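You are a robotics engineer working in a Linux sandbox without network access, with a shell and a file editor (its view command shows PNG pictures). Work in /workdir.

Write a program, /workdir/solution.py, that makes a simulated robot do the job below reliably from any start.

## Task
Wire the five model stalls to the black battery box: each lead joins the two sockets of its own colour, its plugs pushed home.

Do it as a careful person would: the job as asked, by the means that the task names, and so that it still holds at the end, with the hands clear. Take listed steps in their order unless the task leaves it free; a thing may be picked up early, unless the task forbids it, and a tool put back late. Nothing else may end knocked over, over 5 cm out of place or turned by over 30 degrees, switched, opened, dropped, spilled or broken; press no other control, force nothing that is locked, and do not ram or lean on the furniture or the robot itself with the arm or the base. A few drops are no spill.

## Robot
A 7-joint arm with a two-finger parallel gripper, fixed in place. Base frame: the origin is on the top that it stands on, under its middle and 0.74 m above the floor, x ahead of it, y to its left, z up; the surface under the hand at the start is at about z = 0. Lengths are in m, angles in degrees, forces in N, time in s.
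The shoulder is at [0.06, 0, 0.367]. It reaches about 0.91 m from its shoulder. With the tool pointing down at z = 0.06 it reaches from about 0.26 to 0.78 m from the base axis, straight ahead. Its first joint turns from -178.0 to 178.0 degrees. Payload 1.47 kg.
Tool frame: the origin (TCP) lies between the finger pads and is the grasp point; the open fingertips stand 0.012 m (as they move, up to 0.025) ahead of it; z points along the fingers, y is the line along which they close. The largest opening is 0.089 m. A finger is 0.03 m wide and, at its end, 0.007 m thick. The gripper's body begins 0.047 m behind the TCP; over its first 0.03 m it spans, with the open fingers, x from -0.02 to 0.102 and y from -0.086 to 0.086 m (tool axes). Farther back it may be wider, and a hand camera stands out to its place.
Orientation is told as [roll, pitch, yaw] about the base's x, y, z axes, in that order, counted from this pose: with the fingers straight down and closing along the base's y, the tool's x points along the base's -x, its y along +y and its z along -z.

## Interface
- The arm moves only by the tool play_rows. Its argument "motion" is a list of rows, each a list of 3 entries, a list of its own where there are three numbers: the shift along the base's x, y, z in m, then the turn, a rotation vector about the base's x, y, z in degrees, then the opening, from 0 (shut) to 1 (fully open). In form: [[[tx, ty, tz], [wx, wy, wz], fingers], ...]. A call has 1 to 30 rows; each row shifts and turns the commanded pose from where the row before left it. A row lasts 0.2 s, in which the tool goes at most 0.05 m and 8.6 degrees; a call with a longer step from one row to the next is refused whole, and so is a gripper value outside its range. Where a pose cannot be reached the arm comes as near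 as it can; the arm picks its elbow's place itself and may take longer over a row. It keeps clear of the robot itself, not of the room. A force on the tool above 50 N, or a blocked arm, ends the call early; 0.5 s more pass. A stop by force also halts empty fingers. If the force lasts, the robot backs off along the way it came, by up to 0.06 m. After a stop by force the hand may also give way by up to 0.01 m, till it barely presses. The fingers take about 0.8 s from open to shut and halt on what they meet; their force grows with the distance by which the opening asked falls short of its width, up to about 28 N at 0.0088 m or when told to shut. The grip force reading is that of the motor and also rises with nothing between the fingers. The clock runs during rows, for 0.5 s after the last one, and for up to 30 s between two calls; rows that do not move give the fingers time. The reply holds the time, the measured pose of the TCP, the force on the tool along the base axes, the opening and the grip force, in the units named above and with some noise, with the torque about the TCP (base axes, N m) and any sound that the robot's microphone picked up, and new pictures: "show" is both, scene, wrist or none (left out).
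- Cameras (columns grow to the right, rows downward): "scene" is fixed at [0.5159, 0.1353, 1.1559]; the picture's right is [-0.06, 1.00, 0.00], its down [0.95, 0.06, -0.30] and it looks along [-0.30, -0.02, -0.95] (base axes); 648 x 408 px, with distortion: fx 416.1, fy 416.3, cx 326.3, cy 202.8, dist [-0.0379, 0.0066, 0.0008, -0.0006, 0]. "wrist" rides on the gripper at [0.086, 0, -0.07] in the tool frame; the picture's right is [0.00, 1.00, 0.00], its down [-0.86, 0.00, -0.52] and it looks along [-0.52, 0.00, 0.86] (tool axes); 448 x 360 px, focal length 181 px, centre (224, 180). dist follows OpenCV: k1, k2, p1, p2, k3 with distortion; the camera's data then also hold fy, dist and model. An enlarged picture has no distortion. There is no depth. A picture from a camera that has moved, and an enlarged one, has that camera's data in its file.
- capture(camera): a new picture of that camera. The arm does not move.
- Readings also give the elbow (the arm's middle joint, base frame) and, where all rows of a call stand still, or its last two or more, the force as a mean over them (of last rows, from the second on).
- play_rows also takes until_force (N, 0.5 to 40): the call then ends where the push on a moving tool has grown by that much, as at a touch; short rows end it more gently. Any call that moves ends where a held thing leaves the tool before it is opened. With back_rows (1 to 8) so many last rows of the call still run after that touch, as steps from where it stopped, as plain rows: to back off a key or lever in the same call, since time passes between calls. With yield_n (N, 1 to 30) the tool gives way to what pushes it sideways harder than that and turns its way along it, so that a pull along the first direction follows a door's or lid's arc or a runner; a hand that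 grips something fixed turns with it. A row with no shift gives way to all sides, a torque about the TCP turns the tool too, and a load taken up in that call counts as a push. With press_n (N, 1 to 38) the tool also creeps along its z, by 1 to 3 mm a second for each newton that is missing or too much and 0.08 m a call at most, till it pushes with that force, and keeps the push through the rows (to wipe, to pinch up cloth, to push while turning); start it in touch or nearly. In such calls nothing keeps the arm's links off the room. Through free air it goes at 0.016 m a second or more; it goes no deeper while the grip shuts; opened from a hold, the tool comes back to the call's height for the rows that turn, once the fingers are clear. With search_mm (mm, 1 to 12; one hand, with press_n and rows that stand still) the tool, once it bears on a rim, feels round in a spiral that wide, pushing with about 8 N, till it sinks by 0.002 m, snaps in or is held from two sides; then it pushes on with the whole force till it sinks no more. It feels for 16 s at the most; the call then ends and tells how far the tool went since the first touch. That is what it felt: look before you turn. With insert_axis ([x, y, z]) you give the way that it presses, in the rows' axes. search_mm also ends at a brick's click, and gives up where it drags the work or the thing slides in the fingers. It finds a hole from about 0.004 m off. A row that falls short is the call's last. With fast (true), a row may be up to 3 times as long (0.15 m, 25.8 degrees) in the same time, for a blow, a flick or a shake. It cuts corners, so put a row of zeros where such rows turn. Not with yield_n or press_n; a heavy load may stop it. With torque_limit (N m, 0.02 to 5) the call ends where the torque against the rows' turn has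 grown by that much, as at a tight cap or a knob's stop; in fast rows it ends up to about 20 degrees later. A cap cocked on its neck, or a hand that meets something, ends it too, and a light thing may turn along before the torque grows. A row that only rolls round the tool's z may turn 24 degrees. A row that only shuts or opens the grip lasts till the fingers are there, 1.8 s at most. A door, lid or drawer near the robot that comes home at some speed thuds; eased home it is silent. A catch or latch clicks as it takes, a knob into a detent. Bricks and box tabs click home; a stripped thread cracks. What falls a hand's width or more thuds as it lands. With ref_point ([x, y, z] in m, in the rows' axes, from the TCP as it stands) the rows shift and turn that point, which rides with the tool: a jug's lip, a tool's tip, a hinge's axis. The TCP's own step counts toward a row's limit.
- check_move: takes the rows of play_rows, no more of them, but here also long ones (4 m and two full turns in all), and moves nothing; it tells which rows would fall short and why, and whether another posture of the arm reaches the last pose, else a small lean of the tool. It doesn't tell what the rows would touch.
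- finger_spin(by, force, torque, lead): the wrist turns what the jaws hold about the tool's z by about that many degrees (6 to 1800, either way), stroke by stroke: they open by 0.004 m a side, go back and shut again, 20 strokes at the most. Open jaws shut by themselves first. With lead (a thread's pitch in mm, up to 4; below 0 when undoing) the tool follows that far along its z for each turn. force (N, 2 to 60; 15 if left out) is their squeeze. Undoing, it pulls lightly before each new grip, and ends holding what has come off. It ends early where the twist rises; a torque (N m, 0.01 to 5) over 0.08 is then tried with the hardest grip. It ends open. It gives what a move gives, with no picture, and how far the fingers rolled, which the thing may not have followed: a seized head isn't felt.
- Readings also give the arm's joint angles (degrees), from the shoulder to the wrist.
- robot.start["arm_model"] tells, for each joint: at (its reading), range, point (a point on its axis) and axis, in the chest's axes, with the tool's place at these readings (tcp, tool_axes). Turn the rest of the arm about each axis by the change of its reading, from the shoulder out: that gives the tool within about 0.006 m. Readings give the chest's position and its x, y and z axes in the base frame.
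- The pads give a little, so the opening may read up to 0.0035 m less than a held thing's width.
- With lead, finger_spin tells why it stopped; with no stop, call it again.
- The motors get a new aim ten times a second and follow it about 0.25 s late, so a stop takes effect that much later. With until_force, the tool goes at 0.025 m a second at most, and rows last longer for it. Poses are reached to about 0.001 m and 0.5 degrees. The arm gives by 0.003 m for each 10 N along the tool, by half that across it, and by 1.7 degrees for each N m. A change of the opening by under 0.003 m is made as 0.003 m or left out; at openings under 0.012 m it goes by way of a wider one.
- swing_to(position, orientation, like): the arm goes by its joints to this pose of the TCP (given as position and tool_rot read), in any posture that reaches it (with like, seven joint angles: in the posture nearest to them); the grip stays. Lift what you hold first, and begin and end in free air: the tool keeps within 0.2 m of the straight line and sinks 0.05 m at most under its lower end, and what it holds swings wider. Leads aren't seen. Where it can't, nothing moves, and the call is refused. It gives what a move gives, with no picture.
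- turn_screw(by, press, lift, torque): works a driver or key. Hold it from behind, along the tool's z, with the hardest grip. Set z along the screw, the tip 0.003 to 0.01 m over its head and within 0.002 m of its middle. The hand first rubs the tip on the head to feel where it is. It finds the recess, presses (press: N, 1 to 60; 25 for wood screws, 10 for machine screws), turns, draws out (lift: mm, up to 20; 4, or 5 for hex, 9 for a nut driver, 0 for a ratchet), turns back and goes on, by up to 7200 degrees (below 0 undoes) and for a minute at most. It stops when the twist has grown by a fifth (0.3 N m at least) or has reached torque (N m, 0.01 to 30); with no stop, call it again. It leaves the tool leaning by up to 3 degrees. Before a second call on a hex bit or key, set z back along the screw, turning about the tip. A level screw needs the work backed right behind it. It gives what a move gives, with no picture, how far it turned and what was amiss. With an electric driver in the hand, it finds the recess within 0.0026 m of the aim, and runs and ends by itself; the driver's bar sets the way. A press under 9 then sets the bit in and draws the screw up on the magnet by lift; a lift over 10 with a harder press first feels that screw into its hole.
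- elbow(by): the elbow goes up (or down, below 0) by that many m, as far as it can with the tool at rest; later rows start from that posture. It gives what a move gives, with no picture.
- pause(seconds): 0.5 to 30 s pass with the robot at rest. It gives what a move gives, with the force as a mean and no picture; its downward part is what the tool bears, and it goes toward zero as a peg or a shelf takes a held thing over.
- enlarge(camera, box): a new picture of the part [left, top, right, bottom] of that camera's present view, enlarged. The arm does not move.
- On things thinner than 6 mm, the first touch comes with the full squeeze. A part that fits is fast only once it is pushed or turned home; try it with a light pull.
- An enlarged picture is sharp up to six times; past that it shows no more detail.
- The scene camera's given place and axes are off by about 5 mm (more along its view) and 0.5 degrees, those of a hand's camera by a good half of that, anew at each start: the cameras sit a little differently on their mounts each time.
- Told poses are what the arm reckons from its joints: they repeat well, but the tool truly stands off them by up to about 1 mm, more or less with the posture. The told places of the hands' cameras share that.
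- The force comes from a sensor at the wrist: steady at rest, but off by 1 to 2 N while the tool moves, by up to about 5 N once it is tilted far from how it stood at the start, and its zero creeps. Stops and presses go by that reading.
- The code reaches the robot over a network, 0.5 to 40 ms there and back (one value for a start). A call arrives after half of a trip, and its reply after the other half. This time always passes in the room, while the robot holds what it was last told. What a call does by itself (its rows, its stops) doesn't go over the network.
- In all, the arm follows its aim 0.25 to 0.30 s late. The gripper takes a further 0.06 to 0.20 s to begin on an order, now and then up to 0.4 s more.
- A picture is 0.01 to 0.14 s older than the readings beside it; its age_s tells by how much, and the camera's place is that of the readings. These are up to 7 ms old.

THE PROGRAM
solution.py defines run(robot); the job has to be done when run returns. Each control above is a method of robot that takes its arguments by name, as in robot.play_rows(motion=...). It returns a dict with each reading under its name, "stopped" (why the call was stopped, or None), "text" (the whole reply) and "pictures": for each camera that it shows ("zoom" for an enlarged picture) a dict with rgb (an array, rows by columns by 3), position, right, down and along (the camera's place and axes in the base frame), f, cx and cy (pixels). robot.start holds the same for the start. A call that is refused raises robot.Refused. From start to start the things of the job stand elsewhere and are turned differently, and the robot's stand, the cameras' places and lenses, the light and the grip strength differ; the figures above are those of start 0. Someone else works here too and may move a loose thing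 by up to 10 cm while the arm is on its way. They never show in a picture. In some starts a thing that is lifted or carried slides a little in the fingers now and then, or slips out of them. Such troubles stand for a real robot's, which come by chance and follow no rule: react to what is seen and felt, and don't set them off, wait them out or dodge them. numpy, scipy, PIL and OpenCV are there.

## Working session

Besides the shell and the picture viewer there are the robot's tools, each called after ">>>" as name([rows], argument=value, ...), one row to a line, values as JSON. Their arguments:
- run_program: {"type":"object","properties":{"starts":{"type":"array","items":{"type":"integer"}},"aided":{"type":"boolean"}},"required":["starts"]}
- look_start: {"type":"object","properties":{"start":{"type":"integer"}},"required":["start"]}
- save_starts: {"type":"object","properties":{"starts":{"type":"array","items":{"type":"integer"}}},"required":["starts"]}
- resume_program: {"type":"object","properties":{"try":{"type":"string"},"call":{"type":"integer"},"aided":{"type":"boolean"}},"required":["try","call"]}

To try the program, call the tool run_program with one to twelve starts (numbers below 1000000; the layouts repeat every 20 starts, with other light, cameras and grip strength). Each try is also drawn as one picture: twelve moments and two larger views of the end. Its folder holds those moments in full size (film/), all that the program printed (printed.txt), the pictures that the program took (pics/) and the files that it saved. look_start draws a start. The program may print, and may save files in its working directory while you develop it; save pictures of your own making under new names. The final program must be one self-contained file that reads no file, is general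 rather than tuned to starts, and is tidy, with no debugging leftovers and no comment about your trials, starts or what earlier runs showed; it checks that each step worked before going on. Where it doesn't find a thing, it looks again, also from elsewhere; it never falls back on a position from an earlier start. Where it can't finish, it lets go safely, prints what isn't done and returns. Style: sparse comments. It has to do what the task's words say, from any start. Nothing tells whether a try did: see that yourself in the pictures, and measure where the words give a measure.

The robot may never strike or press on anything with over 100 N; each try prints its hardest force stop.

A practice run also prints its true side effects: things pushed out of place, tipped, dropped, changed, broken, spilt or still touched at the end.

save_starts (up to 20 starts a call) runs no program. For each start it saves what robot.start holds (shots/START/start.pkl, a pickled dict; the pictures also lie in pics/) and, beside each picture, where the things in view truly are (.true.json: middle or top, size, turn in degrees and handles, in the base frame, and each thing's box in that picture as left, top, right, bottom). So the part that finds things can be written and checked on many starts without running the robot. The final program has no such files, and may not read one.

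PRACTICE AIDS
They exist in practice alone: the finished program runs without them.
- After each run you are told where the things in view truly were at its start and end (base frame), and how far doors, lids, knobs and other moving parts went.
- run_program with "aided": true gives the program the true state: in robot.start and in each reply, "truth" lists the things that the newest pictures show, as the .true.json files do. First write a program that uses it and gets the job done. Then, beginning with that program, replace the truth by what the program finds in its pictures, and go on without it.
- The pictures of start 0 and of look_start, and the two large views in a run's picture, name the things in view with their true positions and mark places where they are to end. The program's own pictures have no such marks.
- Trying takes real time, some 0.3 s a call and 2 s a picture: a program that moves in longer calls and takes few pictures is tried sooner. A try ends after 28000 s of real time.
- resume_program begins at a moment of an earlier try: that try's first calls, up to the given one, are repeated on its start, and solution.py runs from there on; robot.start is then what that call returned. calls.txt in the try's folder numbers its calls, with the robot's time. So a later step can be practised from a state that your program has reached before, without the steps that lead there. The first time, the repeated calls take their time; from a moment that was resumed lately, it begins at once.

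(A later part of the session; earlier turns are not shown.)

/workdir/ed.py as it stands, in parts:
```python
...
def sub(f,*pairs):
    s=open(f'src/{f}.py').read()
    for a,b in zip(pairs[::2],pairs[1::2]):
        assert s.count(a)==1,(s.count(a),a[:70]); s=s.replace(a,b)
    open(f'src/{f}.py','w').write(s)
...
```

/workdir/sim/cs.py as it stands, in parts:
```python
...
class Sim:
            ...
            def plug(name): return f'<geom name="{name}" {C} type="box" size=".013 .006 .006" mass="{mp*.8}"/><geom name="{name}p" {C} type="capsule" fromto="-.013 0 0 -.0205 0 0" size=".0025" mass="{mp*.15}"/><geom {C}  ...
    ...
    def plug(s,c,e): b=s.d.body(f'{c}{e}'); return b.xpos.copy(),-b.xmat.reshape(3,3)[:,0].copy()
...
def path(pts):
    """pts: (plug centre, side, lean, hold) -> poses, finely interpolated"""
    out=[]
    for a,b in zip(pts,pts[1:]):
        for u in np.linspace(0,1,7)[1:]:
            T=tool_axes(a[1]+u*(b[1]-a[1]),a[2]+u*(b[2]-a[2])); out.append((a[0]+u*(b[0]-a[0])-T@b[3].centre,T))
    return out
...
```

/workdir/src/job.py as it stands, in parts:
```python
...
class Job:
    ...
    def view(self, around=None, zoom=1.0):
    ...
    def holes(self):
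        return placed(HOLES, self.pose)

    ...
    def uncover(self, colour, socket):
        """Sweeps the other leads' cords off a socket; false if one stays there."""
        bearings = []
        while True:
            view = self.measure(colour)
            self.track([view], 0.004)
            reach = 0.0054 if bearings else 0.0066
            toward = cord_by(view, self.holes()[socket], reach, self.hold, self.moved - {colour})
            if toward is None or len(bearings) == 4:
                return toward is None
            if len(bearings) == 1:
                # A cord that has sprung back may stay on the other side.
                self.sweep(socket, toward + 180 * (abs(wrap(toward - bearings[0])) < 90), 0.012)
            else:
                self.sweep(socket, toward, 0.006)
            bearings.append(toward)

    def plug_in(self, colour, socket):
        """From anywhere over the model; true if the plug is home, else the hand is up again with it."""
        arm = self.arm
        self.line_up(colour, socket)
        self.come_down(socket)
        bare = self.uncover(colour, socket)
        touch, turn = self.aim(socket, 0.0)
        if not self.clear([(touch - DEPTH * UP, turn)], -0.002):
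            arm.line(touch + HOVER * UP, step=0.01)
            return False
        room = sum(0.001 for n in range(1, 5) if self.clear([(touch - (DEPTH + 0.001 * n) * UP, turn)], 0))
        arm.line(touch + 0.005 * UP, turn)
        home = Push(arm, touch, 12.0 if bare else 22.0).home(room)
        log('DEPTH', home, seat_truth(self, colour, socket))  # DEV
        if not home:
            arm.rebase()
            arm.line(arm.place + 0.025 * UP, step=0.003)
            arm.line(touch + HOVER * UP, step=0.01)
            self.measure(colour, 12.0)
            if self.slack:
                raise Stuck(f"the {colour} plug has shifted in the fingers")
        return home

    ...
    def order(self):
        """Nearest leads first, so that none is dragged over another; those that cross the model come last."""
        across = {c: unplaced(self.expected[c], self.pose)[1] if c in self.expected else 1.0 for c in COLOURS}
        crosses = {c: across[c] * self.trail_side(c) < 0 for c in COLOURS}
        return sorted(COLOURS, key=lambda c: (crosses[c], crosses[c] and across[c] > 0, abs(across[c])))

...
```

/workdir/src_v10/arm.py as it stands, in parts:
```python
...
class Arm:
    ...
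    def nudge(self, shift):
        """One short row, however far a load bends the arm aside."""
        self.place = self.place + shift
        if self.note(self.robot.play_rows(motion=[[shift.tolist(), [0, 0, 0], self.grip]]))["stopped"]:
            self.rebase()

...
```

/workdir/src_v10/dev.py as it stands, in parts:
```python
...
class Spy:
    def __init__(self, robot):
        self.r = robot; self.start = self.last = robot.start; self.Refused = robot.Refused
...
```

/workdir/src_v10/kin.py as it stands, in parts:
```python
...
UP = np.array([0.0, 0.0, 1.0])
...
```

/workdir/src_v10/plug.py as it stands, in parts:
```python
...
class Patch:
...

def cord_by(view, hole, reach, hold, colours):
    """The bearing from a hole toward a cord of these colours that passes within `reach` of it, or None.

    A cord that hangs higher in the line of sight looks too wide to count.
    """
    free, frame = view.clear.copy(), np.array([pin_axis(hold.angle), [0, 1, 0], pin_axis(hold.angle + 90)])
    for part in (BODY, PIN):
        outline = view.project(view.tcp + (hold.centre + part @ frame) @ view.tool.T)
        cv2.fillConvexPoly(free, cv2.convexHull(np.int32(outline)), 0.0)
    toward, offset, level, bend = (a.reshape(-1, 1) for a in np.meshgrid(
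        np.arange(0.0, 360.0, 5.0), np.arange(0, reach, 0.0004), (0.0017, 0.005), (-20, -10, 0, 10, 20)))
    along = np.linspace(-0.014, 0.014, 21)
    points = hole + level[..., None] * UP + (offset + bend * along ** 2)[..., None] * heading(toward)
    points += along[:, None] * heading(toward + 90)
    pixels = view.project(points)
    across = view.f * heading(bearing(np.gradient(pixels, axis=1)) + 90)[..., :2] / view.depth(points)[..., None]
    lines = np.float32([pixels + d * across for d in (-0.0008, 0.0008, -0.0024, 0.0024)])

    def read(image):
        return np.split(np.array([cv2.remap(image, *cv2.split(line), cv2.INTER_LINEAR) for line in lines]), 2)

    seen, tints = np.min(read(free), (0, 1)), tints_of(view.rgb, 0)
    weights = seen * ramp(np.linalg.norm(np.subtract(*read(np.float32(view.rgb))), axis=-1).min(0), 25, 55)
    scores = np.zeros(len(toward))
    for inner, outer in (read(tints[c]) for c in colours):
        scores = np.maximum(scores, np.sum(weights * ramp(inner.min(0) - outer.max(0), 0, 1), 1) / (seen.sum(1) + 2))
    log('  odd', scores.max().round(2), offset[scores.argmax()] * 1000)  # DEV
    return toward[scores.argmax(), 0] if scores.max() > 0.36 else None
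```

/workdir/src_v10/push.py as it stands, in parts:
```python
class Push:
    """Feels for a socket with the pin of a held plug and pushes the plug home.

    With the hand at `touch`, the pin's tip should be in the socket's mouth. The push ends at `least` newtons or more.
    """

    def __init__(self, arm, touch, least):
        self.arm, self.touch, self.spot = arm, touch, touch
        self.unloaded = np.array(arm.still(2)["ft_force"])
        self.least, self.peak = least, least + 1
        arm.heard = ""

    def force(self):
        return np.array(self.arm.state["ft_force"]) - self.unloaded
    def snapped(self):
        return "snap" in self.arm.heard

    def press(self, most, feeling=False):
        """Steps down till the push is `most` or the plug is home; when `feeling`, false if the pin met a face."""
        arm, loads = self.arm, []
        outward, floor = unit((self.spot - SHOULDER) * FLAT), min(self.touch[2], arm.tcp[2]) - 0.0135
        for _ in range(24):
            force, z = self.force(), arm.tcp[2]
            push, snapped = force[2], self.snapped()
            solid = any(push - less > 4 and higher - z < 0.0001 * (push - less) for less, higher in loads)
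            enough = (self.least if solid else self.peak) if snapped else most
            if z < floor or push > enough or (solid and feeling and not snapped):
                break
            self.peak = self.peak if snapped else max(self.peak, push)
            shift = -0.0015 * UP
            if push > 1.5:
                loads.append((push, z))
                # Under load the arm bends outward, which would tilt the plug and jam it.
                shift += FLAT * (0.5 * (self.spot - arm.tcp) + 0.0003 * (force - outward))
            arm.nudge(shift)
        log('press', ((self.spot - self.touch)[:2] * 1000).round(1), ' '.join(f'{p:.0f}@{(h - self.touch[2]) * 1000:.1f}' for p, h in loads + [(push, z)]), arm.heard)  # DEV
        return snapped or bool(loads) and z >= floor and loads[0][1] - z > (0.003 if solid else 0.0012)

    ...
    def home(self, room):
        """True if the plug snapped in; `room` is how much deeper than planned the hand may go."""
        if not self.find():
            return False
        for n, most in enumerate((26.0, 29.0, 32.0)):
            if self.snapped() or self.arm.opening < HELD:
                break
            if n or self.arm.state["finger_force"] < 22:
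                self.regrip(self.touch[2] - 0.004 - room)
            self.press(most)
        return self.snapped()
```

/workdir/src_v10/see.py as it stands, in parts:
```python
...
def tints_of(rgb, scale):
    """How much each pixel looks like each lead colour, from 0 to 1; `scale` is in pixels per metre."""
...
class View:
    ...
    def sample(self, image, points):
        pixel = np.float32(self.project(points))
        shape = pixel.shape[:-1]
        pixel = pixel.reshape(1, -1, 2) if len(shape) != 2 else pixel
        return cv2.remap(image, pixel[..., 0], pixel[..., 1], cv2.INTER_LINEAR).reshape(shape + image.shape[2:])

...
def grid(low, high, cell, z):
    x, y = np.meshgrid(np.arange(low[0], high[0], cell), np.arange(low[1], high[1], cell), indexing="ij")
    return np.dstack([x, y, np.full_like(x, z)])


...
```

View /workdir/runs/043_start138/film.png

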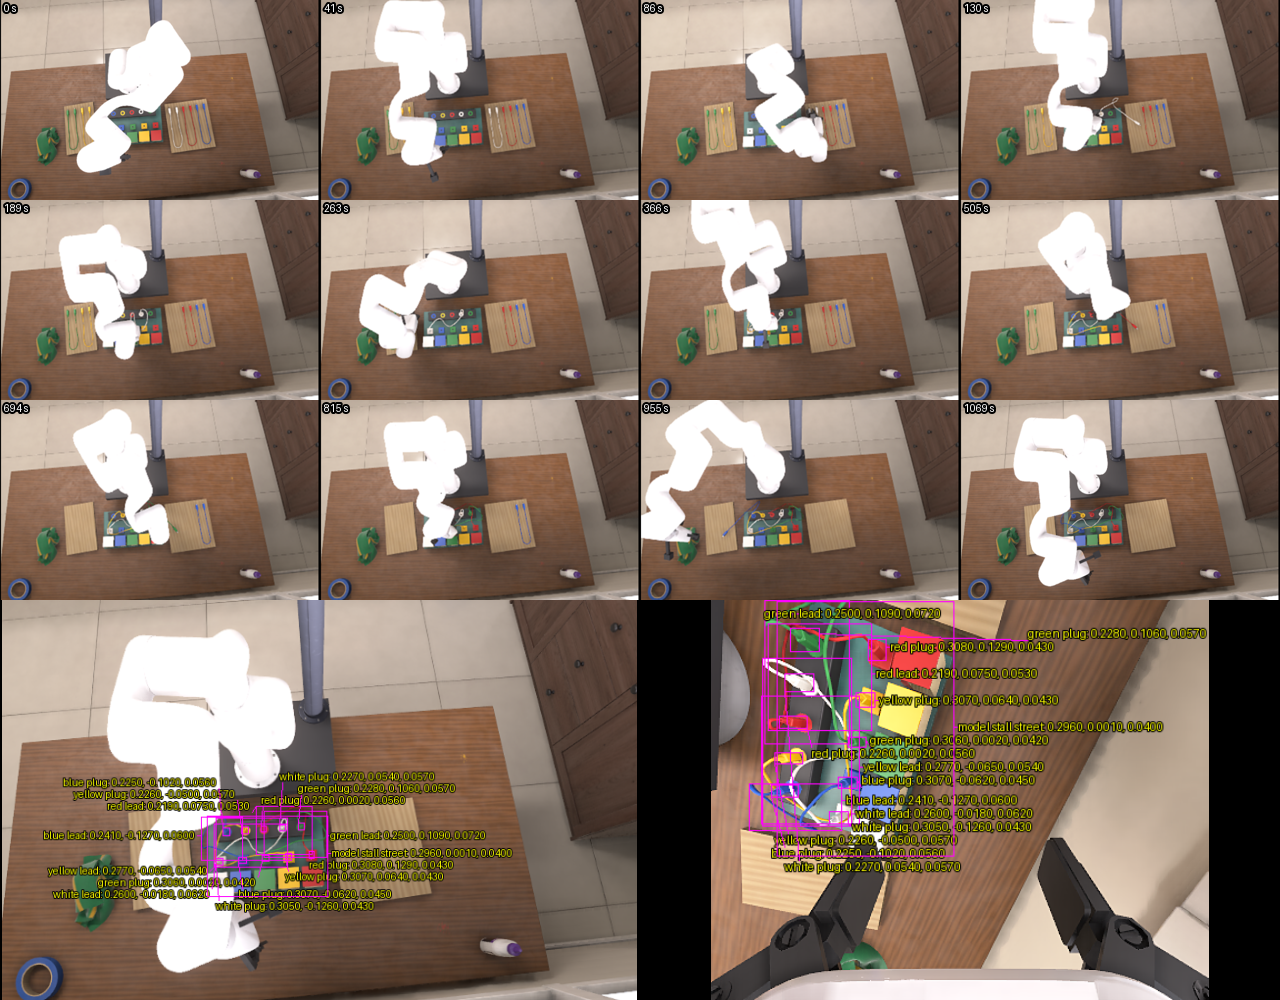

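```bash
cd /workdir && ls runs/043_start128/pics/*.png | tail -12 | xargs -n1 basename | tr '\n' ' '; python3 - <<'E'
import cv2,glob,numpy as np
rows=[]
for s in (138,128):
    fs=sorted(glob.glob(f'runs/043_start{s}/pics/*_zoom.png'))[-6:]
    ims=[cv2.imread(f) for f in fs]; print([(f[-12:],i.shape) for f,i in zip(fs,ims)])
    ims=[cv2.putText(cv2.resize(i,(500,402)),f'{s} '+f[-12:-9],(5,20),0,0.6,(255,0,255),2) for f,i in zip(fs,ims)]
    rows+= [np.hstack(ims[:3]),np.hstack(ims[3:])]
cv2.imwrite('v/a.png',np.vstack(rows))
E
tail -42 runs/043_start128/calls.txt | tr '\n' ';'; cat cb3.py | head -60; ls cords.pkl -la
```

```text
789_zoom.png 790_wrist.png 800_zoom.png 801_zoom.png 808_zoom.png 819_zoom.png 820_wrist.png 821_zoom.png 824_zoom.png 831_zoom.png 859_zoom.png 861_zoom.png [('776_zoom.png', (360, 448, 3)), ('787_zoom.png', (360, 448, 3)), ('789_zoom.png', (360, 448, 3)), ('792_zoom.png', (360, 448, 3)), ('820_zoom.png', (360, 448, 3)), ('822_zoom.png', (360, 448, 3))]
[('819_zoom.png', (360, 448, 3)), ('821_zoom.png', (360, 448, 3)), ('824_zoom.png', (360, 448, 3)), ('831_zoom.png', (360, 448, 3)), ('859_zoom.png', (360, 448, 3)), ('861_zoom.png', (360, 448, 3))]
763 1108.2 s enlarge;764 1108.4 s capture;765 1108.6 s enlarge;766 1115.5 s play_rows;767 1118.2 s play_rows;768 1118.2 s enlarge;769 1119.7 s play_rows;770 1121.9 s play_rows;771 1122.7 s play_rows;772 1125.0 s play_rows;773 1126.8 s play_rows;774 1126.8 s enlarge;775 1127.9 s play_rows;776 1128.8 s play_rows;777 1130.0 s play_rows;778 1130.8 s play_rows;779 1131.5 s play_rows;780 1132.2 s play_rows;781 1133.0 s play_rows;782 1133.8 s play_rows;783 1134.5 s play_rows;784 1135.2 s play_rows;785 1136.0 s play_rows;786 1136.7 s play_rows;787 1137.9 s play_rows;788 1138.6 s play_rows;789 1139.8 s play_rows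;790 1140.5 s play_rows;791 1141.3 s play_rows;792 1142.0 s play_rows;793 1142.8 s play_rows;794 1143.5 s play_rows;795 1144.3 s play_rows;796 1145.0 s play_rows;797 1147.0 s play_rows;798 1150.4 s play_rows;799 1155.5 s play_rows;800 1158.0 s swing_to;801 1159.2 s play_rows;802 1159.2 s enlarge;803 1161.0 s play_rows;804 1161.0 s enlarge;exec(open('ov.py').read().split("\nif __"+"name__")[0])
def cord_fit(view, hole, hold, colours):
    free = view.clear.copy()
    pin = corners((0.013, TIP), (-0.0025, 0.0025), (-0.0025, 0.0025))
    frame = np.array([pin_axis(hold.angle), [0, 1, 0], pin_axis(hold.angle + 90)])
    for part in (BODY, pin):
        outline = view.project(view.tcp + (hold.centre + part @ frame) @ view.tool.T)
        cv2.fillConvexPoly(free, cv2.convexHull(np.int32(outline)), 0.0)
    toward, offset, level, bend = (a.reshape(-1, 1, 1) for a in np.meshgrid(
        np.arange(0.0, 360.0, 5.0), np.arange(0, 0.0073, 0.0004), (0.0017, 0.005), (-24, -12, 0, 12, 24)))
    along = np.linspace(-0.014, 0.014, 21)[:, None]
    points = hole + level * UP + (offset + bend * along ** 2) * heading(toward[..., 0]) + along * heading(toward[..., 0] + 90)
    pixels = view.project(points)
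    across = view.f * heading(bearing(np.gradient(pixels, axis=1)) + 90)[..., :2] / view.depth(points)[..., None]
    lines = np.float32([pixels + d * across for d in (-0.0024, -0.0008, 0.0008, 0.0024)])
    read = lambda image: np.array([cv2.remap(image, l[..., 0], l[..., 1], cv2.INTER_LINEAR) for l in lines])
    seen = read(free).min(0); best=(-1,)
    rgb = read(np.float32(view.rgb)); stands = ramp(np.linalg.norm(rgb[1:3] - rgb[::3], axis=-1).min(0), 25, 55)
    for c in colours:
        t = read(view.tints[c])
        scores = (seen * stands * np.clip(t[1:3].min(0) - t[::3].max(0), 0, 1)).sum(1) / (seen.sum(1) + 2)
        k = scores.argmax()
        if scores[k]>best[0]: best=(scores[k], toward.flat[k], offset.flat[k], c[0]+str(round(1000*level.flat[k])), pixels[k])
    return best
def one(d):
    v=View.__new__(View); v.__dict__=dict(d['v']); v.tints={c:t*v.clear for c,t in tints_of(v.rgb,0).items()}
    r,b,_=d['name'].split('/'); B=open(glob.glob(f'runs/0[23][45]_start{r}/log.txt')[0] if int(r)>20 else f'runs/024_start{r}/log.txt').read().split('=====')[1:int(b)+2]
    cols={x.split()[0] for x in B}-{B[-1].split()[0]}
    im=v.rgb[...,::-1].copy(); c=np.int32(v.project(d['hole'])); s,o,col=0,0,''
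    if cols:
        s,a,o,col,px=cord_fit(v,d['hole'],Hold(*d['hold']),cols)
        for p in px: cv2.circle(im,tuple(np.int32(p)),1,(255,0,255),-1)
    im=np.pad(im,((200,200),(200,200),(0,0)))[c[1]+130:c[1]+280,c[0]+110:c[0]+290].copy()
    cv2.putText(im,f"{s:.2f} d{o*1000:.0f} {col} o{d['odd']:.1f}",(2,12),0,.45,(255,0,255),1); cv2.putText(im,d['name'],(2,146),0,.45,(255,0,255),1)
    return s,im,d['odd']
if __name__=='__main__':
    from multiprocessing import Pool
    D=L('cords.pkl'); t=time.time(); R=sorted(Pool(2).map(one,D),key=lambda r:-r[0]); print(time.time()-t,np.round([r[0] for r in R[::10]],2))
    sheet([r[1] for r in R[:50]],10); sheet([r[1] for r in R[70:] if r[2]>1.5][:70],10,'v/b.png')
-rw-r--r-- 1 agent agent 508331607 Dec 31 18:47 cords.pkl
```

View /workdir/v/a.png

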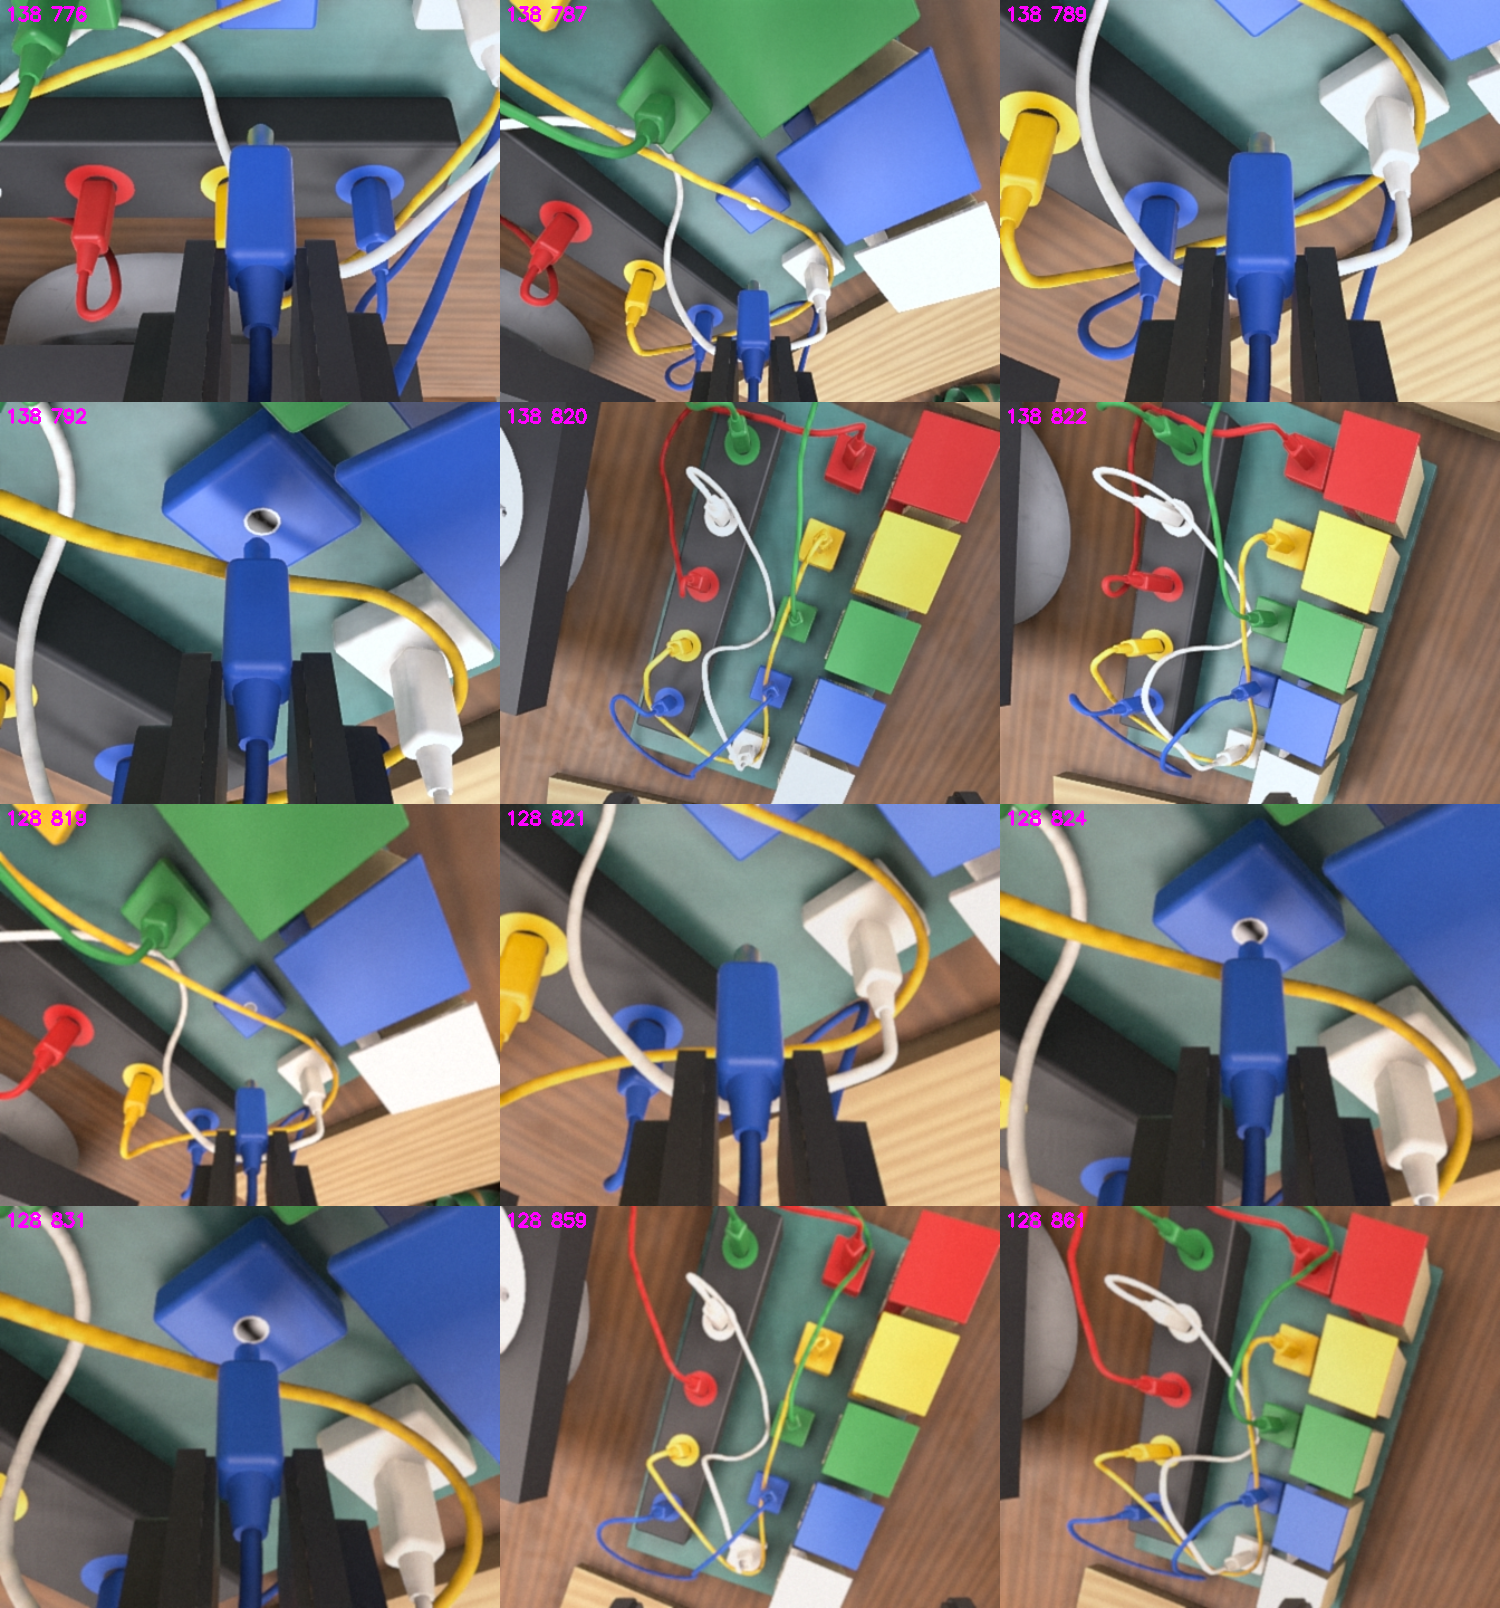

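```bash
cd /workdir && for r in runs/035* runs/041* runs/042*; do b=$(basename $r); o=$(grep -m1 -E '^=====' $r/log.txt | awk '{print $2}' | cut -c1); python3 lg.py $b | grep -E 'blue \[6\]' | tail -1 | sed -E "s/^.*(PIV-?[0-9]+!?)//; s/h[0-9]+[FP]?(\[[^]]*\])? ?//g; s/!FINAL.*//; s/^/$(echo $b | cut -c2-3,10-) $o /" | cut -c1-150; done
```

```text
3522 w  !sweep 169 30 -0.3 p-1.3>-5.7@13 !regrip 28.1 0.0122 p-7.5>-12.7@14s =>T0.3/0.38T0 
3523 y  !sweep 25 12 0.1 p-0.6>-5.9@15 p-5.9>-9.8@16s =>T0.8/0.48T0 
3525 w  !sweep -11 12 0.7 !sweep 27 12 0.1 !sweep 211 30 0.2 p-1.9>-9.5@17s =>T0.0/0.47T0 
3526 y  !LOST MODEL !sweep 124 30 0.5 !sweep 54 21 0.5 !sweep 196 30 0.0 p-0.6>-4.7@14 !regrip 25.1 0.0122 p-8.7>-14.1@19s =>T-2.9/0.43T0 
3528 w  !sweep 53 21 -0.2 !sweep 41 15 0.1 !sweep 218 30 0.0 p-1.3>-10.3@17s =>T0.2/0.41T0 
3529 w  !sweep 9 12 0.4 !sweep 8 12 0.5 !sweep 197 30 0.3 p-1.8>-9.3@16s =>T0.9/0.46T0 
3530 w  !sweep 167 30 -2.5 !sweep 179 30 -2.6 !sweep 314 18 -2.9 p-3.5>-7.5@13 p-7.5>-12.3@16s =>T-1.8/0.29T0 
3532 y  !LOST MODEL !sweep -149 30 0.6 !sweep 45 18 0.3 !sweep 228 30 -0.1 p-2.2>-9.5@13s =>T-0.2/0.46T0 
3537 w  p-1.1>-10.1@15s =>T0.4/0.43T0 
3538 w  !sweep 21 12 -0.7 !sweep 10 12 0.2 !sweep 181 30 -0.2 p-1.8>-9.7@16s =>T0.2/0.41T0 
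3539 w  !LOST MODEL !sweep 61 27 0.2 !sweep 65 30 -0.1 !sweep 240 30 0.1 p-0.4>-4.5@14 !regrip 27.9 0.0121 p-7.8>-11.4@26 !regrip 28.1 0.0121 p-7.9>-1
3540 w  !LOST MODEL p-0.7>-5.4@15 p-5.4>-8.9@16s =>T0.7/0.48T1 
4141 y  !LOST MODEL p-2.5>-10.1@15s =>T-0.1/0.35T0 
4144 w  !LOST MODEL !sweep 30 6+15 -1.0 !sweep 210 12+30 -0.6 !sweep 30 6+15 -1.4 !sweep 30 6+12 -1.3 p-2.9>-6.2@14 !regrip 27.3 0.0123 p-7.9>-13.5@24
4147 w  !LOST MODEL !sweep 30 6+15 -0.4 !sweep 210 12+30 0.0 !sweep 30 6+15 0.1 !sweep 30 6+12 -0.8 p-1.7>-5.6@12 p-5.6>-12.5@24s =>T0.5/0.40T0 
4151 y  p-2.1>-10.2@15s =>T-0.0/0.41T0 
4153 y  p-1.6>-4.7@15 p-4.7>-9.8@19s =>T0.9/0.43T0 
4154 w  !LOST MODEL !sweep 205 6+30 0.4 !sweep 400 12+15 -0.0 !sweep 35 6+12 -0.5 !sweep 35 6+12 -0.6 p-2.3>-12.6@25s =>T0.5/0.34T0 
4155 y  !LOST MODEL !sweep 35 6+15 0.2 !sweep 215 12+30 -0.2 !sweep 35 6+15 -0.3 !sweep 35 6+15 -0.9 p-3.1>-15.8@22s =>T-3.4/0.24T0 
4156 w  !sweep 345 6+12 -0.4 !sweep 525 12+30 -0.8 p-2.4>-10.8@15s =>T-0.5/0.46T0 
4157 w  !LOST MODEL !sweep 195 6+30 0.2 !sweep 375 12+12 0.1 !sweep 190 6+30 -0.2 !sweep 200 6+30 -0.2 p-1.6>-6.2@13 !regrip 28.4 0.0119 p-8.0>-14.1@2
4159 w  p-1.1>-9.0@14s =>T1.0/0.40T0 
4162 w  p-1.3>-5.5@14 !regrip 27.9 0.012 p-8.8>-13.4@16s =>T-0.9/0.32T1 
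4172 y  p-0.7>-4.8@13 !regrip 28.1 0.012 p-8.4>-13.7@16s =>T-1.5/0.35T0 
42102 w  p-2.5>-6.4@16 !regrip 27.7 0.0122 p-8.4>-13.5@21s =>T0.6/0.39T1 
4260 w  p-1.5>-9.9@16s =>T0.2/0.43T0 
4263 w  !sweep 335 6+12 0.2 !sweep 485 12+30 0.6 !sweep 305 6+24 -0.4 p-1.6>-5.2@13 !regrip 27.3 0.012 p-7.6>-13.1@22s =>T0.7/0.41T0 
4266 w  p-2.5>-9.2@15s =>T0.7/0.40T0 
4269 w  p-1.5>-5.0@15 p-5.0>-9.4@17s =>T0.5/0.41T1 
4271 w  p-1.0>-4.6@12 !regrip 27.7 0.0119 p-8.7>-13.1@21s =>T1.1/0.38T2 
4274 w  !sweep 40 6+15 0.5 !sweep 220 12+30 0.5 !sweep 40 6+15 0.4 !sweep 40 6+15 0.2 p-1.7>-9.4@22s =>T0.7/0.36T0 
4277 w  !sweep 310 6+21 -0.6 !sweep 210 12+30 -0.4 p-1.8>-9.9@14s =>T0.1/0.39T0 
4278 w  p-3.1>-10.3@15s =>T-0.5/0.40T0 
4282 w  !sweep 200 6+30 0.4 !sweep 380 12+12 -0.0 !sweep 200 6+30 0.4 !sweep 200 6+30 0.3 p-0.4>-3.8@13 p-3.8>-10.2@23s =>T0.6/0.34T0 
4292 w  !sweep 315 6+18 -0.3 p-1.6>-9.6@16s =>T0.4/0.39T0 
4297 w  !sweep 195 6+30 0.1 !sweep 375 12+12 0.3 !sweep 195 6+30 -0.2 !sweep 195 6+30 -0.4 p-1.8>-5.9@15 p-5.9>-10.6@23s =>T0.1/0.37T0 
```

```bash
cd /workdir && python3 - <<'E'
import cv2,glob,numpy as np,os
ims=[]
for d in sorted(glob.glob('runs/043_*'))+sorted(glob.glob('runs/041_*')):
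    fs=sorted(glob.glob(d+'/pics/*_zoom.png'),key=lambda f:int(os.path.basename(f).split('_')[0]))
    o=''
    if os.path.exists(d+'/log.txt'): o=open(d+'/log.txt').read().split('=====')[1].split()[0]
    ims.append(cv2.putText(cv2.resize(cv2.imread(fs[-2]),(336,270)),d[6:]+' '+o,(5,16),0,0.5,(255,0,255),2))
cv2.imwrite('v/b.png',np.vstack([np.hstack(ims[k:k+6]) for k in range(0,24,6)]))
E
```

```text
(no output)
```

View /workdir/v/b.png

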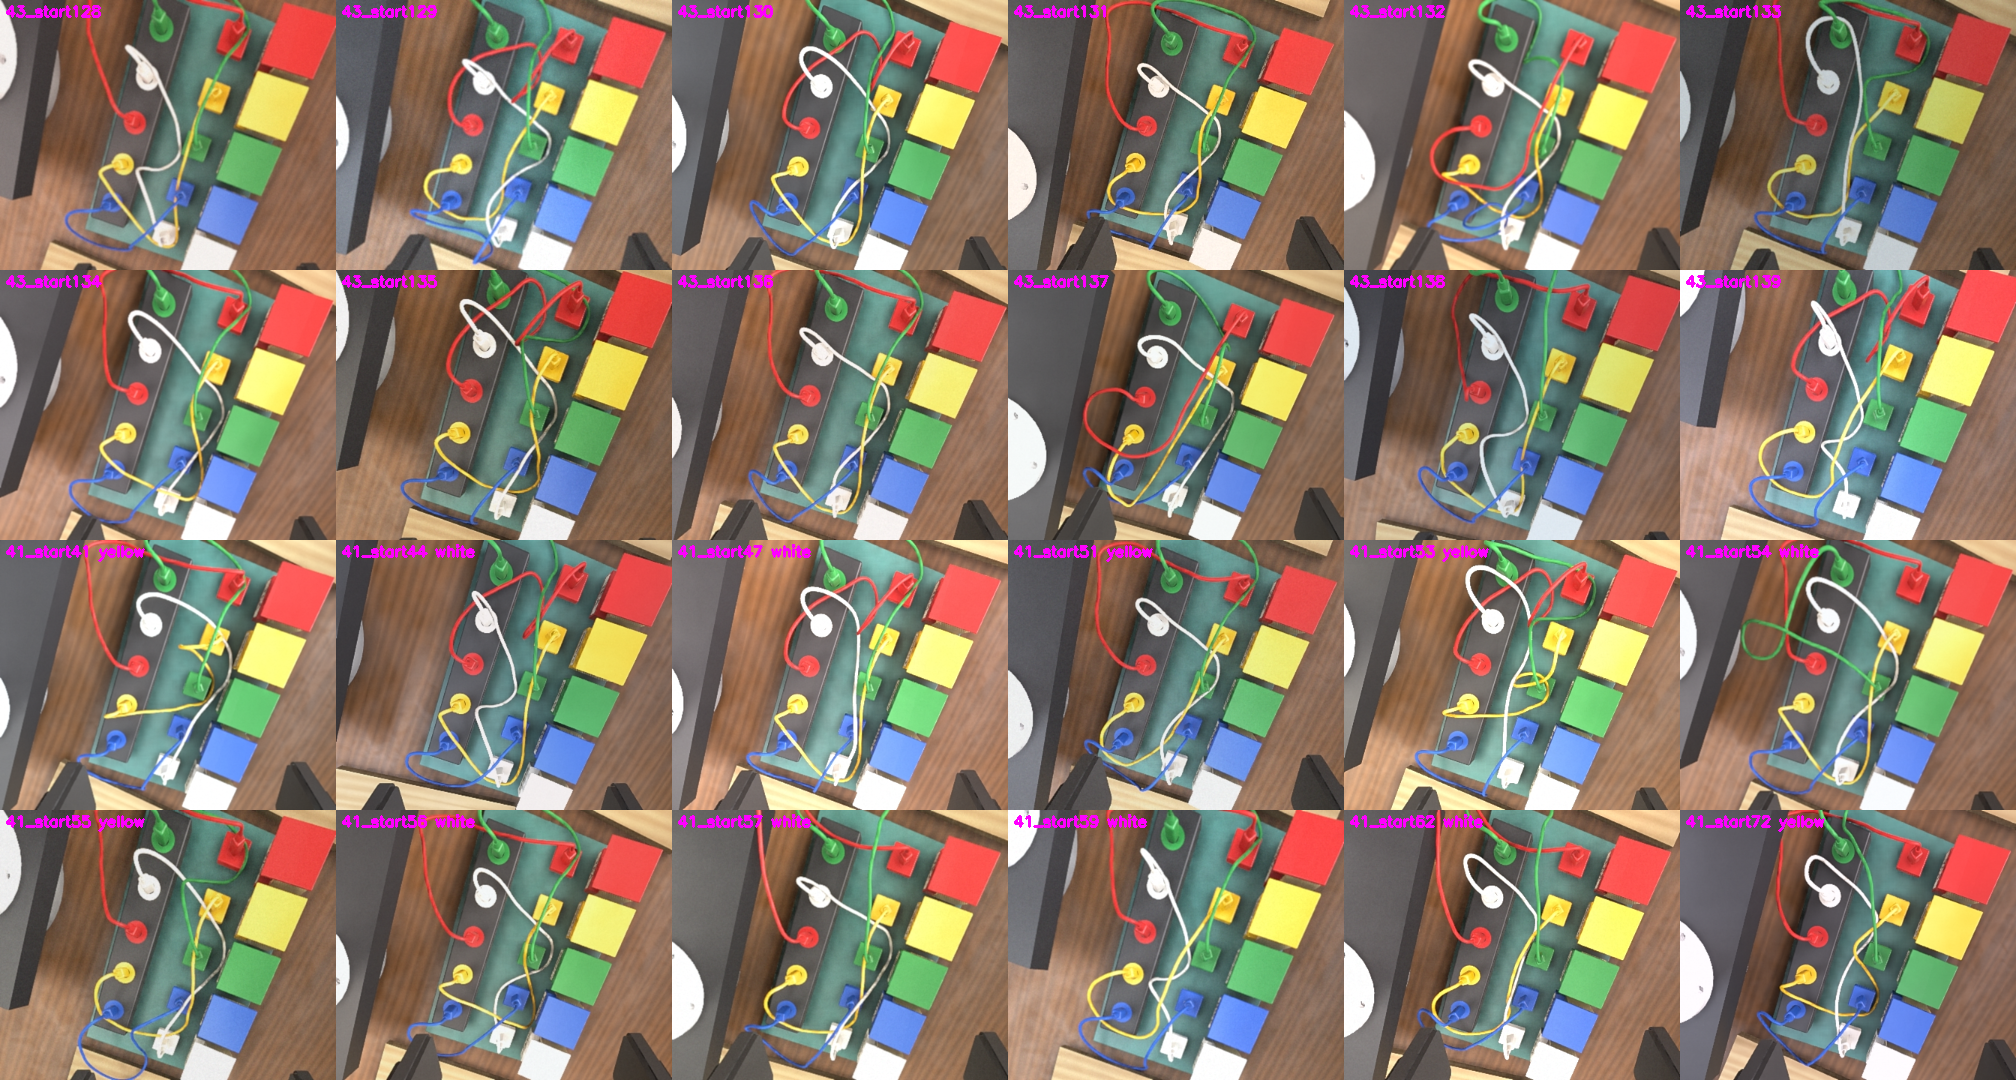

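```bash
cd /workdir && for r in 035_start39 042_start71 041_start44 041_start47 041_start55; do echo $r; grep -E '^(press|DEPTH|NOTE regrip)' runs/$r/log.txt | tail -7 | awk '/DEPTH/{n++} {print}' | tail -$([ $r = 035_start39 ] && echo 7 || echo 4) | cut -c1-170; done; python3 - <<'E'
import re,glob,numpy as np
P=[]
for f in glob.glob('runs/04[12]_*/log.txt'):
    L=open(f).read().splitlines()
    for k,l in enumerate(L):
        if l.startswith('press') and 'snap' in l:
            a=re.findall(r'(-?\d+)@(-?[\d.]+)',l); d=next(x for x in L[k:] if x.startswith('DEPTH'))
            P.append((int(a[-1][0]),float(a[-1][1]),max(int(x) for x,_ in a[:-1])))
P=np.array(P); print(len(P),'final push pct',np.percentile(P[:,0],[5,25,50,75,95,100]),'n>=22:',(P[:,0]>=22).sum())
import cv2
ims=[cv2.putText(cv2.resize(cv2.imread(sorted(glob.glob(f'runs/043_start{s}/film/*'))[4]),(486,306))[90:260,100:400].copy(),str(s),(3,14),0,.5,(255,0,255),2) for s in range(128,140)]
cv2.imwrite('v/a.png',np.vstack([np.hstack(ims[k:k+4]) for k in (0,4,8)]))
E
```

```text
035_start39
NOTE regrip 27.9 0.0121
press [ 0.9 -0.4] 8@-7.8 11@-7.8 14@-8.1 18@-8.7 19@-8.9 17@-11.4 22@-11.4 26@-11.4 
NOTE regrip 28.1 0.0121
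press [ 0.2 -0.4] 8@-7.9 10@-8.0 11@-8.4 13@-9.4 20@-9.4 23@-9.5 26@-10.7 29@-11.0 32@-11.5 
NOTE regrip 27.2 0.0121
press [-1.6 -0.8] 4@-8.0 11@-8.0 13@-8.1 15@-9.6 18@-9.9 22@-9.9 snap
DEPTH True vis -0.3/0.35 true 1 pic 139
042_start71
press [ 0. -0.] 3@-1.0 4@-1.9 6@-2.7 8@-3.0 12@-4.6 
NOTE regrip 27.7 0.0119
press [ 1.2 -1.2] 4@-8.7 10@-8.8 13@-9.2 17@-9.9 20@-10.4 17@-12.2 21@-13.1 snap
DEPTH True vis 1.1/0.38 true 2 pic 124
041_start44
press [ 0. -0.] 4@-2.9 6@-3.5 8@-4.1 9@-5.4 11@-6.1 14@-6.2 
NOTE regrip 27.3 0.0123
press [ 0.3 -0.2] 4@-7.9 10@-7.9 12@-8.0 15@-9.0 17@-9.1 11@-13.3 14@-13.3 22@-13.4 24@-13.5 snap
DEPTH True vis 0.0/0.41 true 0 pic 137
041_start47
DEPTH True vis -0.8/0.32 true -0 pic 117
press [ 0. -0.] 3@-1.7 4@-2.6 6@-3.1 7@-4.2 11@-5.3 12@-5.6 
press [ 0. -0.] 12@-5.6 15@-6.3 8@-10.0 13@-10.3 16@-10.3 22@-10.6 22@-11.6 24@-12.5 snap
DEPTH True vis 0.5/0.40 true 0 pic 137
041_start55
press [ 0. -0.] 14@-5.2 16@-5.9 20@-6.6 12@-10.0 14@-10.1 21@-10.3 snap
DEPTH True vis -1.3/0.37 true -0 pic 121
press [ 0. -0.] 3@-3.1 4@-4.4 6@-4.8 8@-5.8 8@-7.1 8@-8.3 8@-9.6 12@-10.3 16@-10.4 20@-11.5 22@-11.9 22@-12.9 18@-15.8 snap
DEPTH True vis -3.4/0.24 true 0 pic 141
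240 final push pct [13. 15. 17. 19. 23. 27.] n>=22: 25
```

View /workdir/v/a.png

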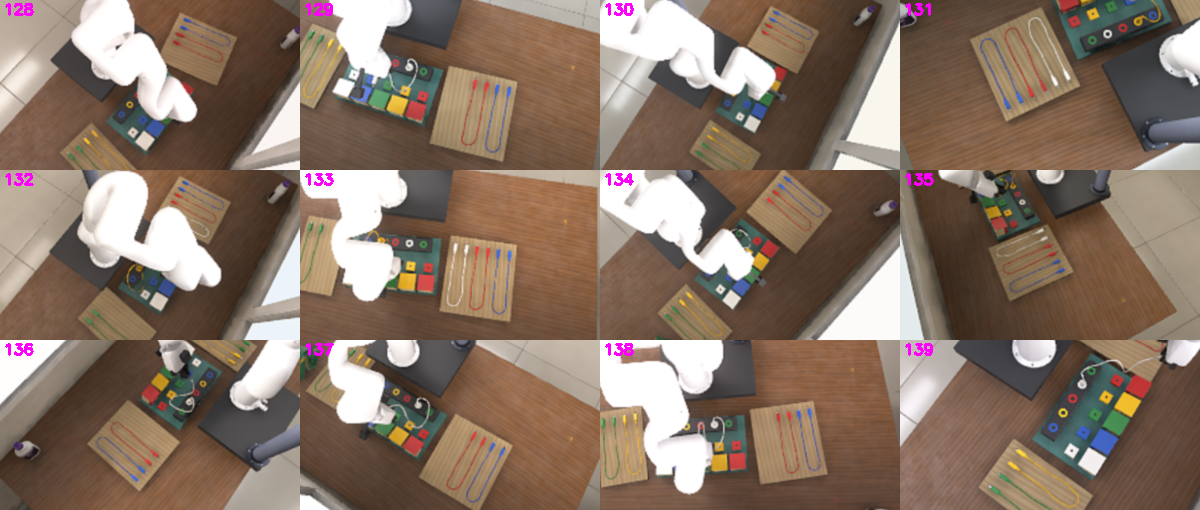

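```bash
cd /workdir && python3 - <<'E'
exec(open('ed.py').read())
sub('plug','def cord_by(view, hole, reach, hold, colours):','''def cord_around(view, hole, colours):
    """Whether anything of these colours shows on the way of a plug's body into a hole."""
    points = grid((-0.013, -0.013), (0.013, 0.013), 0.0005, 0.0)
    points = hole + 0.004 * UP + points[np.linalg.norm(points, axis=2) < 0.013]
    tints = tints_of(view.rgb, 0)
    return any(view.sample(tints[c] * view.clear, points).mean() > 0.025 for c in colours)


def cord_by(view, hole, reach, hold, colours):''')
sub('job','''        """Sweeps the other leads' cords off a socket; false if one stays there."""
        bearings = []
''','''        """Sweeps the other leads' cords off a socket; false if one may still get under the plug."""
        bearings, others = [], self.moved - {colour}
''','''            reach = 0.0054 if bearings else 0.0066
            toward = cord_by(view, self.holes()[socket], reach, self.hold, self.moved - {colour})
            if toward is None or len(bearings) == 4:
                return toward is None
''','''            toward = cord_by(view, self.holes()[socket], 0.0054 if bearings else 0.0066, self.hold, others)
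            if toward is None or len(bearings) == 4:
                return toward is None and not cord_around(view, self.holes()[socket], others)
''','Push(arm, touch, 12.0 if bare else 22.0).home(room)','Push(arm, touch, firm=not bare).home(room)',
'''(crosses[c], crosses[c] and across[c] > 0, abs(across[c])))''','''(crosses[c], across[c] > 0, abs(across[c])))''',
'''        """Nearest leads first, so that none is dragged over another; those that cross the model come last."""''',
'''        """Right before left, and nearest first so that none is dragged over another; those that cross come last."""''')
sub('push','''With the hand at `touch`, the pin's tip should be in the socket's mouth. The push ends at `least` newtons or more.
''','''With the hand at `touch`, the pin's tip should be in the socket's mouth.
    A `firm` push goes on after the snap, so that a cord under the plug is squeezed out.
''','def __init__(self, arm, touch, least):','def __init__(self, arm, touch, firm):',
'self.least, self.peak = least, least + 1','self.firm, self.peak = firm, 13.0',
'''    def press(self, most, feeling=False):''','''    def last_push(self, solid):
        return np.clip(self.peak + 10, 25, 30) if self.firm else 12.0 if solid else self.peak

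    def press(self, most, feeling=False):''',
'''        for _ in range(24):''','''        for _ in range(28):''',
'''            enough = (self.least if solid else self.peak) if snapped else most
            if z < floor or push > enough or (solid and feeling and not snapped):
''','''            enough = self.last_push(solid) if snapped else most
            if z < floor - 0.0015 * (snapped and self.firm) or push > enough or (solid and feeling and not snapped):
''','''            shift = -0.0015 * UP
''','''            shift = -(0.001 if snapped and push > 20 else 0.0015) * UP
''','''            self.press(most)
        return self.snapped()''','''            self.press(most)
        if self.snapped() and self.firm:
            self.arm.nudge(self.arm.tcp - self.arm.place)
        return self.snapped()''')
E
cat runs/043_start138/pics/792_zoom.json | tr -d ' \n' | cut -c1-500; echo; cat devlib.py | head -40; grep -n "def seat_truth" -A14 src/dev.py; grep -n "def log_hold" -A14 src/dev.py; grep -n "class Spy" -A40 src/dev.py | head -70
```

```text
{"position":[0.3683,0.012,0.1364],"right":[0.7531,-0.6579,-0.0016],"down":[-0.4512,-0.5183,0.7264],"along":[-0.4788,-0.5463,-0.6872],"f":595.1,"cx":227.3,"cy":158.6,"age_s":0.027}

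import pickle,glob,sys,time
src=''.join(open(f'src/{n}.py').read() for n in open('order.txt').read().split())
exec(compile(src,'all','exec'))
log=lambda *a:None
plug_error=lambda *a:''
np.set_printoptions(precision=4,suppress=True,linewidth=170)
def L(f): return pickle.load(open(f,'rb'))
def V(f,mount=np.zeros(6)):
    p=L(f); v=View(p,p['tcp'],p['R'],p['opening'],mount); v.truth=p.get('truth'); return v
PAL={'white':(255,255,255),'red':(0,0,255),'yellow':(0,255,255),'green':(0,255,0),'blue':(255,60,0)}
def tintpic(v):
    o=sum(v.tints[c][...,None]*np.array(PAL[c]) for c in COLOURS)+(1-v.clear)[...,None]*np.array([80,0,80])
    return np.uint8(np.clip(o,0,255))
def sheet(ims,cols,name='v/a.png'):
    ims=list(ims)
    h=max(i.shape[0] for i in ims); w=max(i.shape[1] for i in ims)
    M=np.zeros((-(-len(ims)//cols)*h,cols*w,3),np.uint8)
    for k,i in enumerate(ims): M[k//cols*h:k//cols*h+i.shape[0],k%cols*w:k%cols*w+i.shape[1]]=i
    cv2.imwrite(name,M)
37:def seat_truth(job, colour, k):
38-    a = job.arm
39-    view = job.view(a.tcp + a.axes @ job.hold.centre, 3.3)
40-    h, s = fit_hold(view, job.hold, 0.006, 6)
41-    est = (a.tcp + a.axes @ h.centre)[2] - job.holes()[k][2] - 0.013
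42-    d = [np.array(t['centre']) - job.holes()[k] for t in TRUTH['now'] if t['name'] == colour + ' plug']
43-    d = min(d, key=lambda x: np.linalg.norm(x[:2])) if d else None
44-    return f"vis {est * 1000:.1f}/{s:.2f} true " + ('?' if d is None else f"{(d[2] - 0.014) * 1000:.0f}" if np.linalg.norm(d[:2]) < 0.005 else 'OUT') + f" pic {TRUTH['n'] - 1}"
45-def final_log(job):
46-    T = [t for t in TRUTH['now'] if t['name'].endswith(' plug')]
47-    out = []
48-    for c in COLOURS:
49-        for k in job.sockets[c]:
50-            h = job.holes()[k]; d = [np.array(t['centre']) - h for t in T if t['name'].startswith(c)]
51-            d = min(d, key=lambda x: np.linalg.norm(x[:2])) if d else None
26:def log_hold(job, colour, prior, near, ns, far, fs):
27-    a = job.arm; h = job.hold; f = lambda h: f"({h.centre[0]*1000:.1f},{h.centre[1]*1000:.1f},{h.centre[2]*1000:.1f},{h.angle:.0f})"
28-    T = [t for t in TRUTH['now'] if t['name'] == colour + ' plug']; tr = ''
29-    side, lean = side_and_lean(a.axes)
30-    if T:
31-        t = min(T, key=lambda t: np.linalg.norm(np.array(t['centre']) - a.tcp))
32-        ang = min([t['tilt'] - lean, -t['tilt'] - lean], key=lambda x: abs(x - h.angle))
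33-        c = (np.array(t['centre']) - a.tcp) @ a.axes + 0.001 * pin_axis(ang)
34-        d = (h.centre + TIP * pin_axis(h.angle) - c - TIP * pin_axis(ang)) * 1000
35-        tr = f"true{f(Hold(c, ang))} tiperr {np.hypot(d[0], d[2]):.1f} da {h.angle - ang:.0f}"
36-    log('  HELD', f(h), 'far' if h is far else 'near' if h is near else 'prior', f'{ns:.2f} {fs:.2f}', tr, 'prior', f(prior), 'near', f(near), 'far', f(far), 'lean', round(lean), 'side', round(side), 'pic', TRUTH['n'] - 1)
37-def seat_truth(job, colour, k):
38-    a = job.arm
39-    view = job.view(a.tcp + a.axes @ job.hold.centre, 3.3)
40-    h, s = fit_hold(view, job.hold, 0.006, 6)
54:class Spy:
55-    def __init__(self, robot):
56-        self.r = robot; self.start = self.last = robot.start; self.Refused = robot.Refused
57-    def __getattr__(self, name):
58-        def call(**kw):
59-            TRUTH['call'] += 1
60-            try:
61-                d = getattr(self.r, name)(**kw)
62-            except self.Refused as e:
63-                log('  #', TRUTH['call'], name, 'REFUSED', str(e)[:200]); raise
64-            if name == 'check_move':
65-                if d.get('would fall short'): log('  # check', str(d.get('would fall short'))[:200])
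66-            elif name in ('capture', 'enlarge'):
67-                pic = dict(list(d['pictures'].values())[0]); TRUTH['now'] = d.get('truth') or []
68-                e = self.last; pic.update(tcp=np.array(e['position']), R=Rotation.from_euler('xyz', e['tool_rot'], degrees=True).as_matrix() @ TOOL_DOWN, opening=e['opening'], truth=d.get('truth'))
69-                pickle.dump(pic, open(f"v{TRUTH['n']:03d}.pkl", 'wb')); log('  # pic', TRUTH['n']); TRUTH['n'] += 1
70-            else:
71-                self.last = d
72-                opts = {k: v for k, v in kw.items() if k in ('until_force', 'press_n')}
73-                log('  #', TRUTH['call'], name[:5], opts or '', d['time'], d['position'], np.round(d['joint angles']).astype(int), d['opening'], d['ft_force'], 'g', d.get('finger_force'), d.get('heard') or '', (d['stopped'] or '')[:90])
74-            return d
75-        return call
76-def FORCE_SHIFT(job, colour):
77-    return False
```

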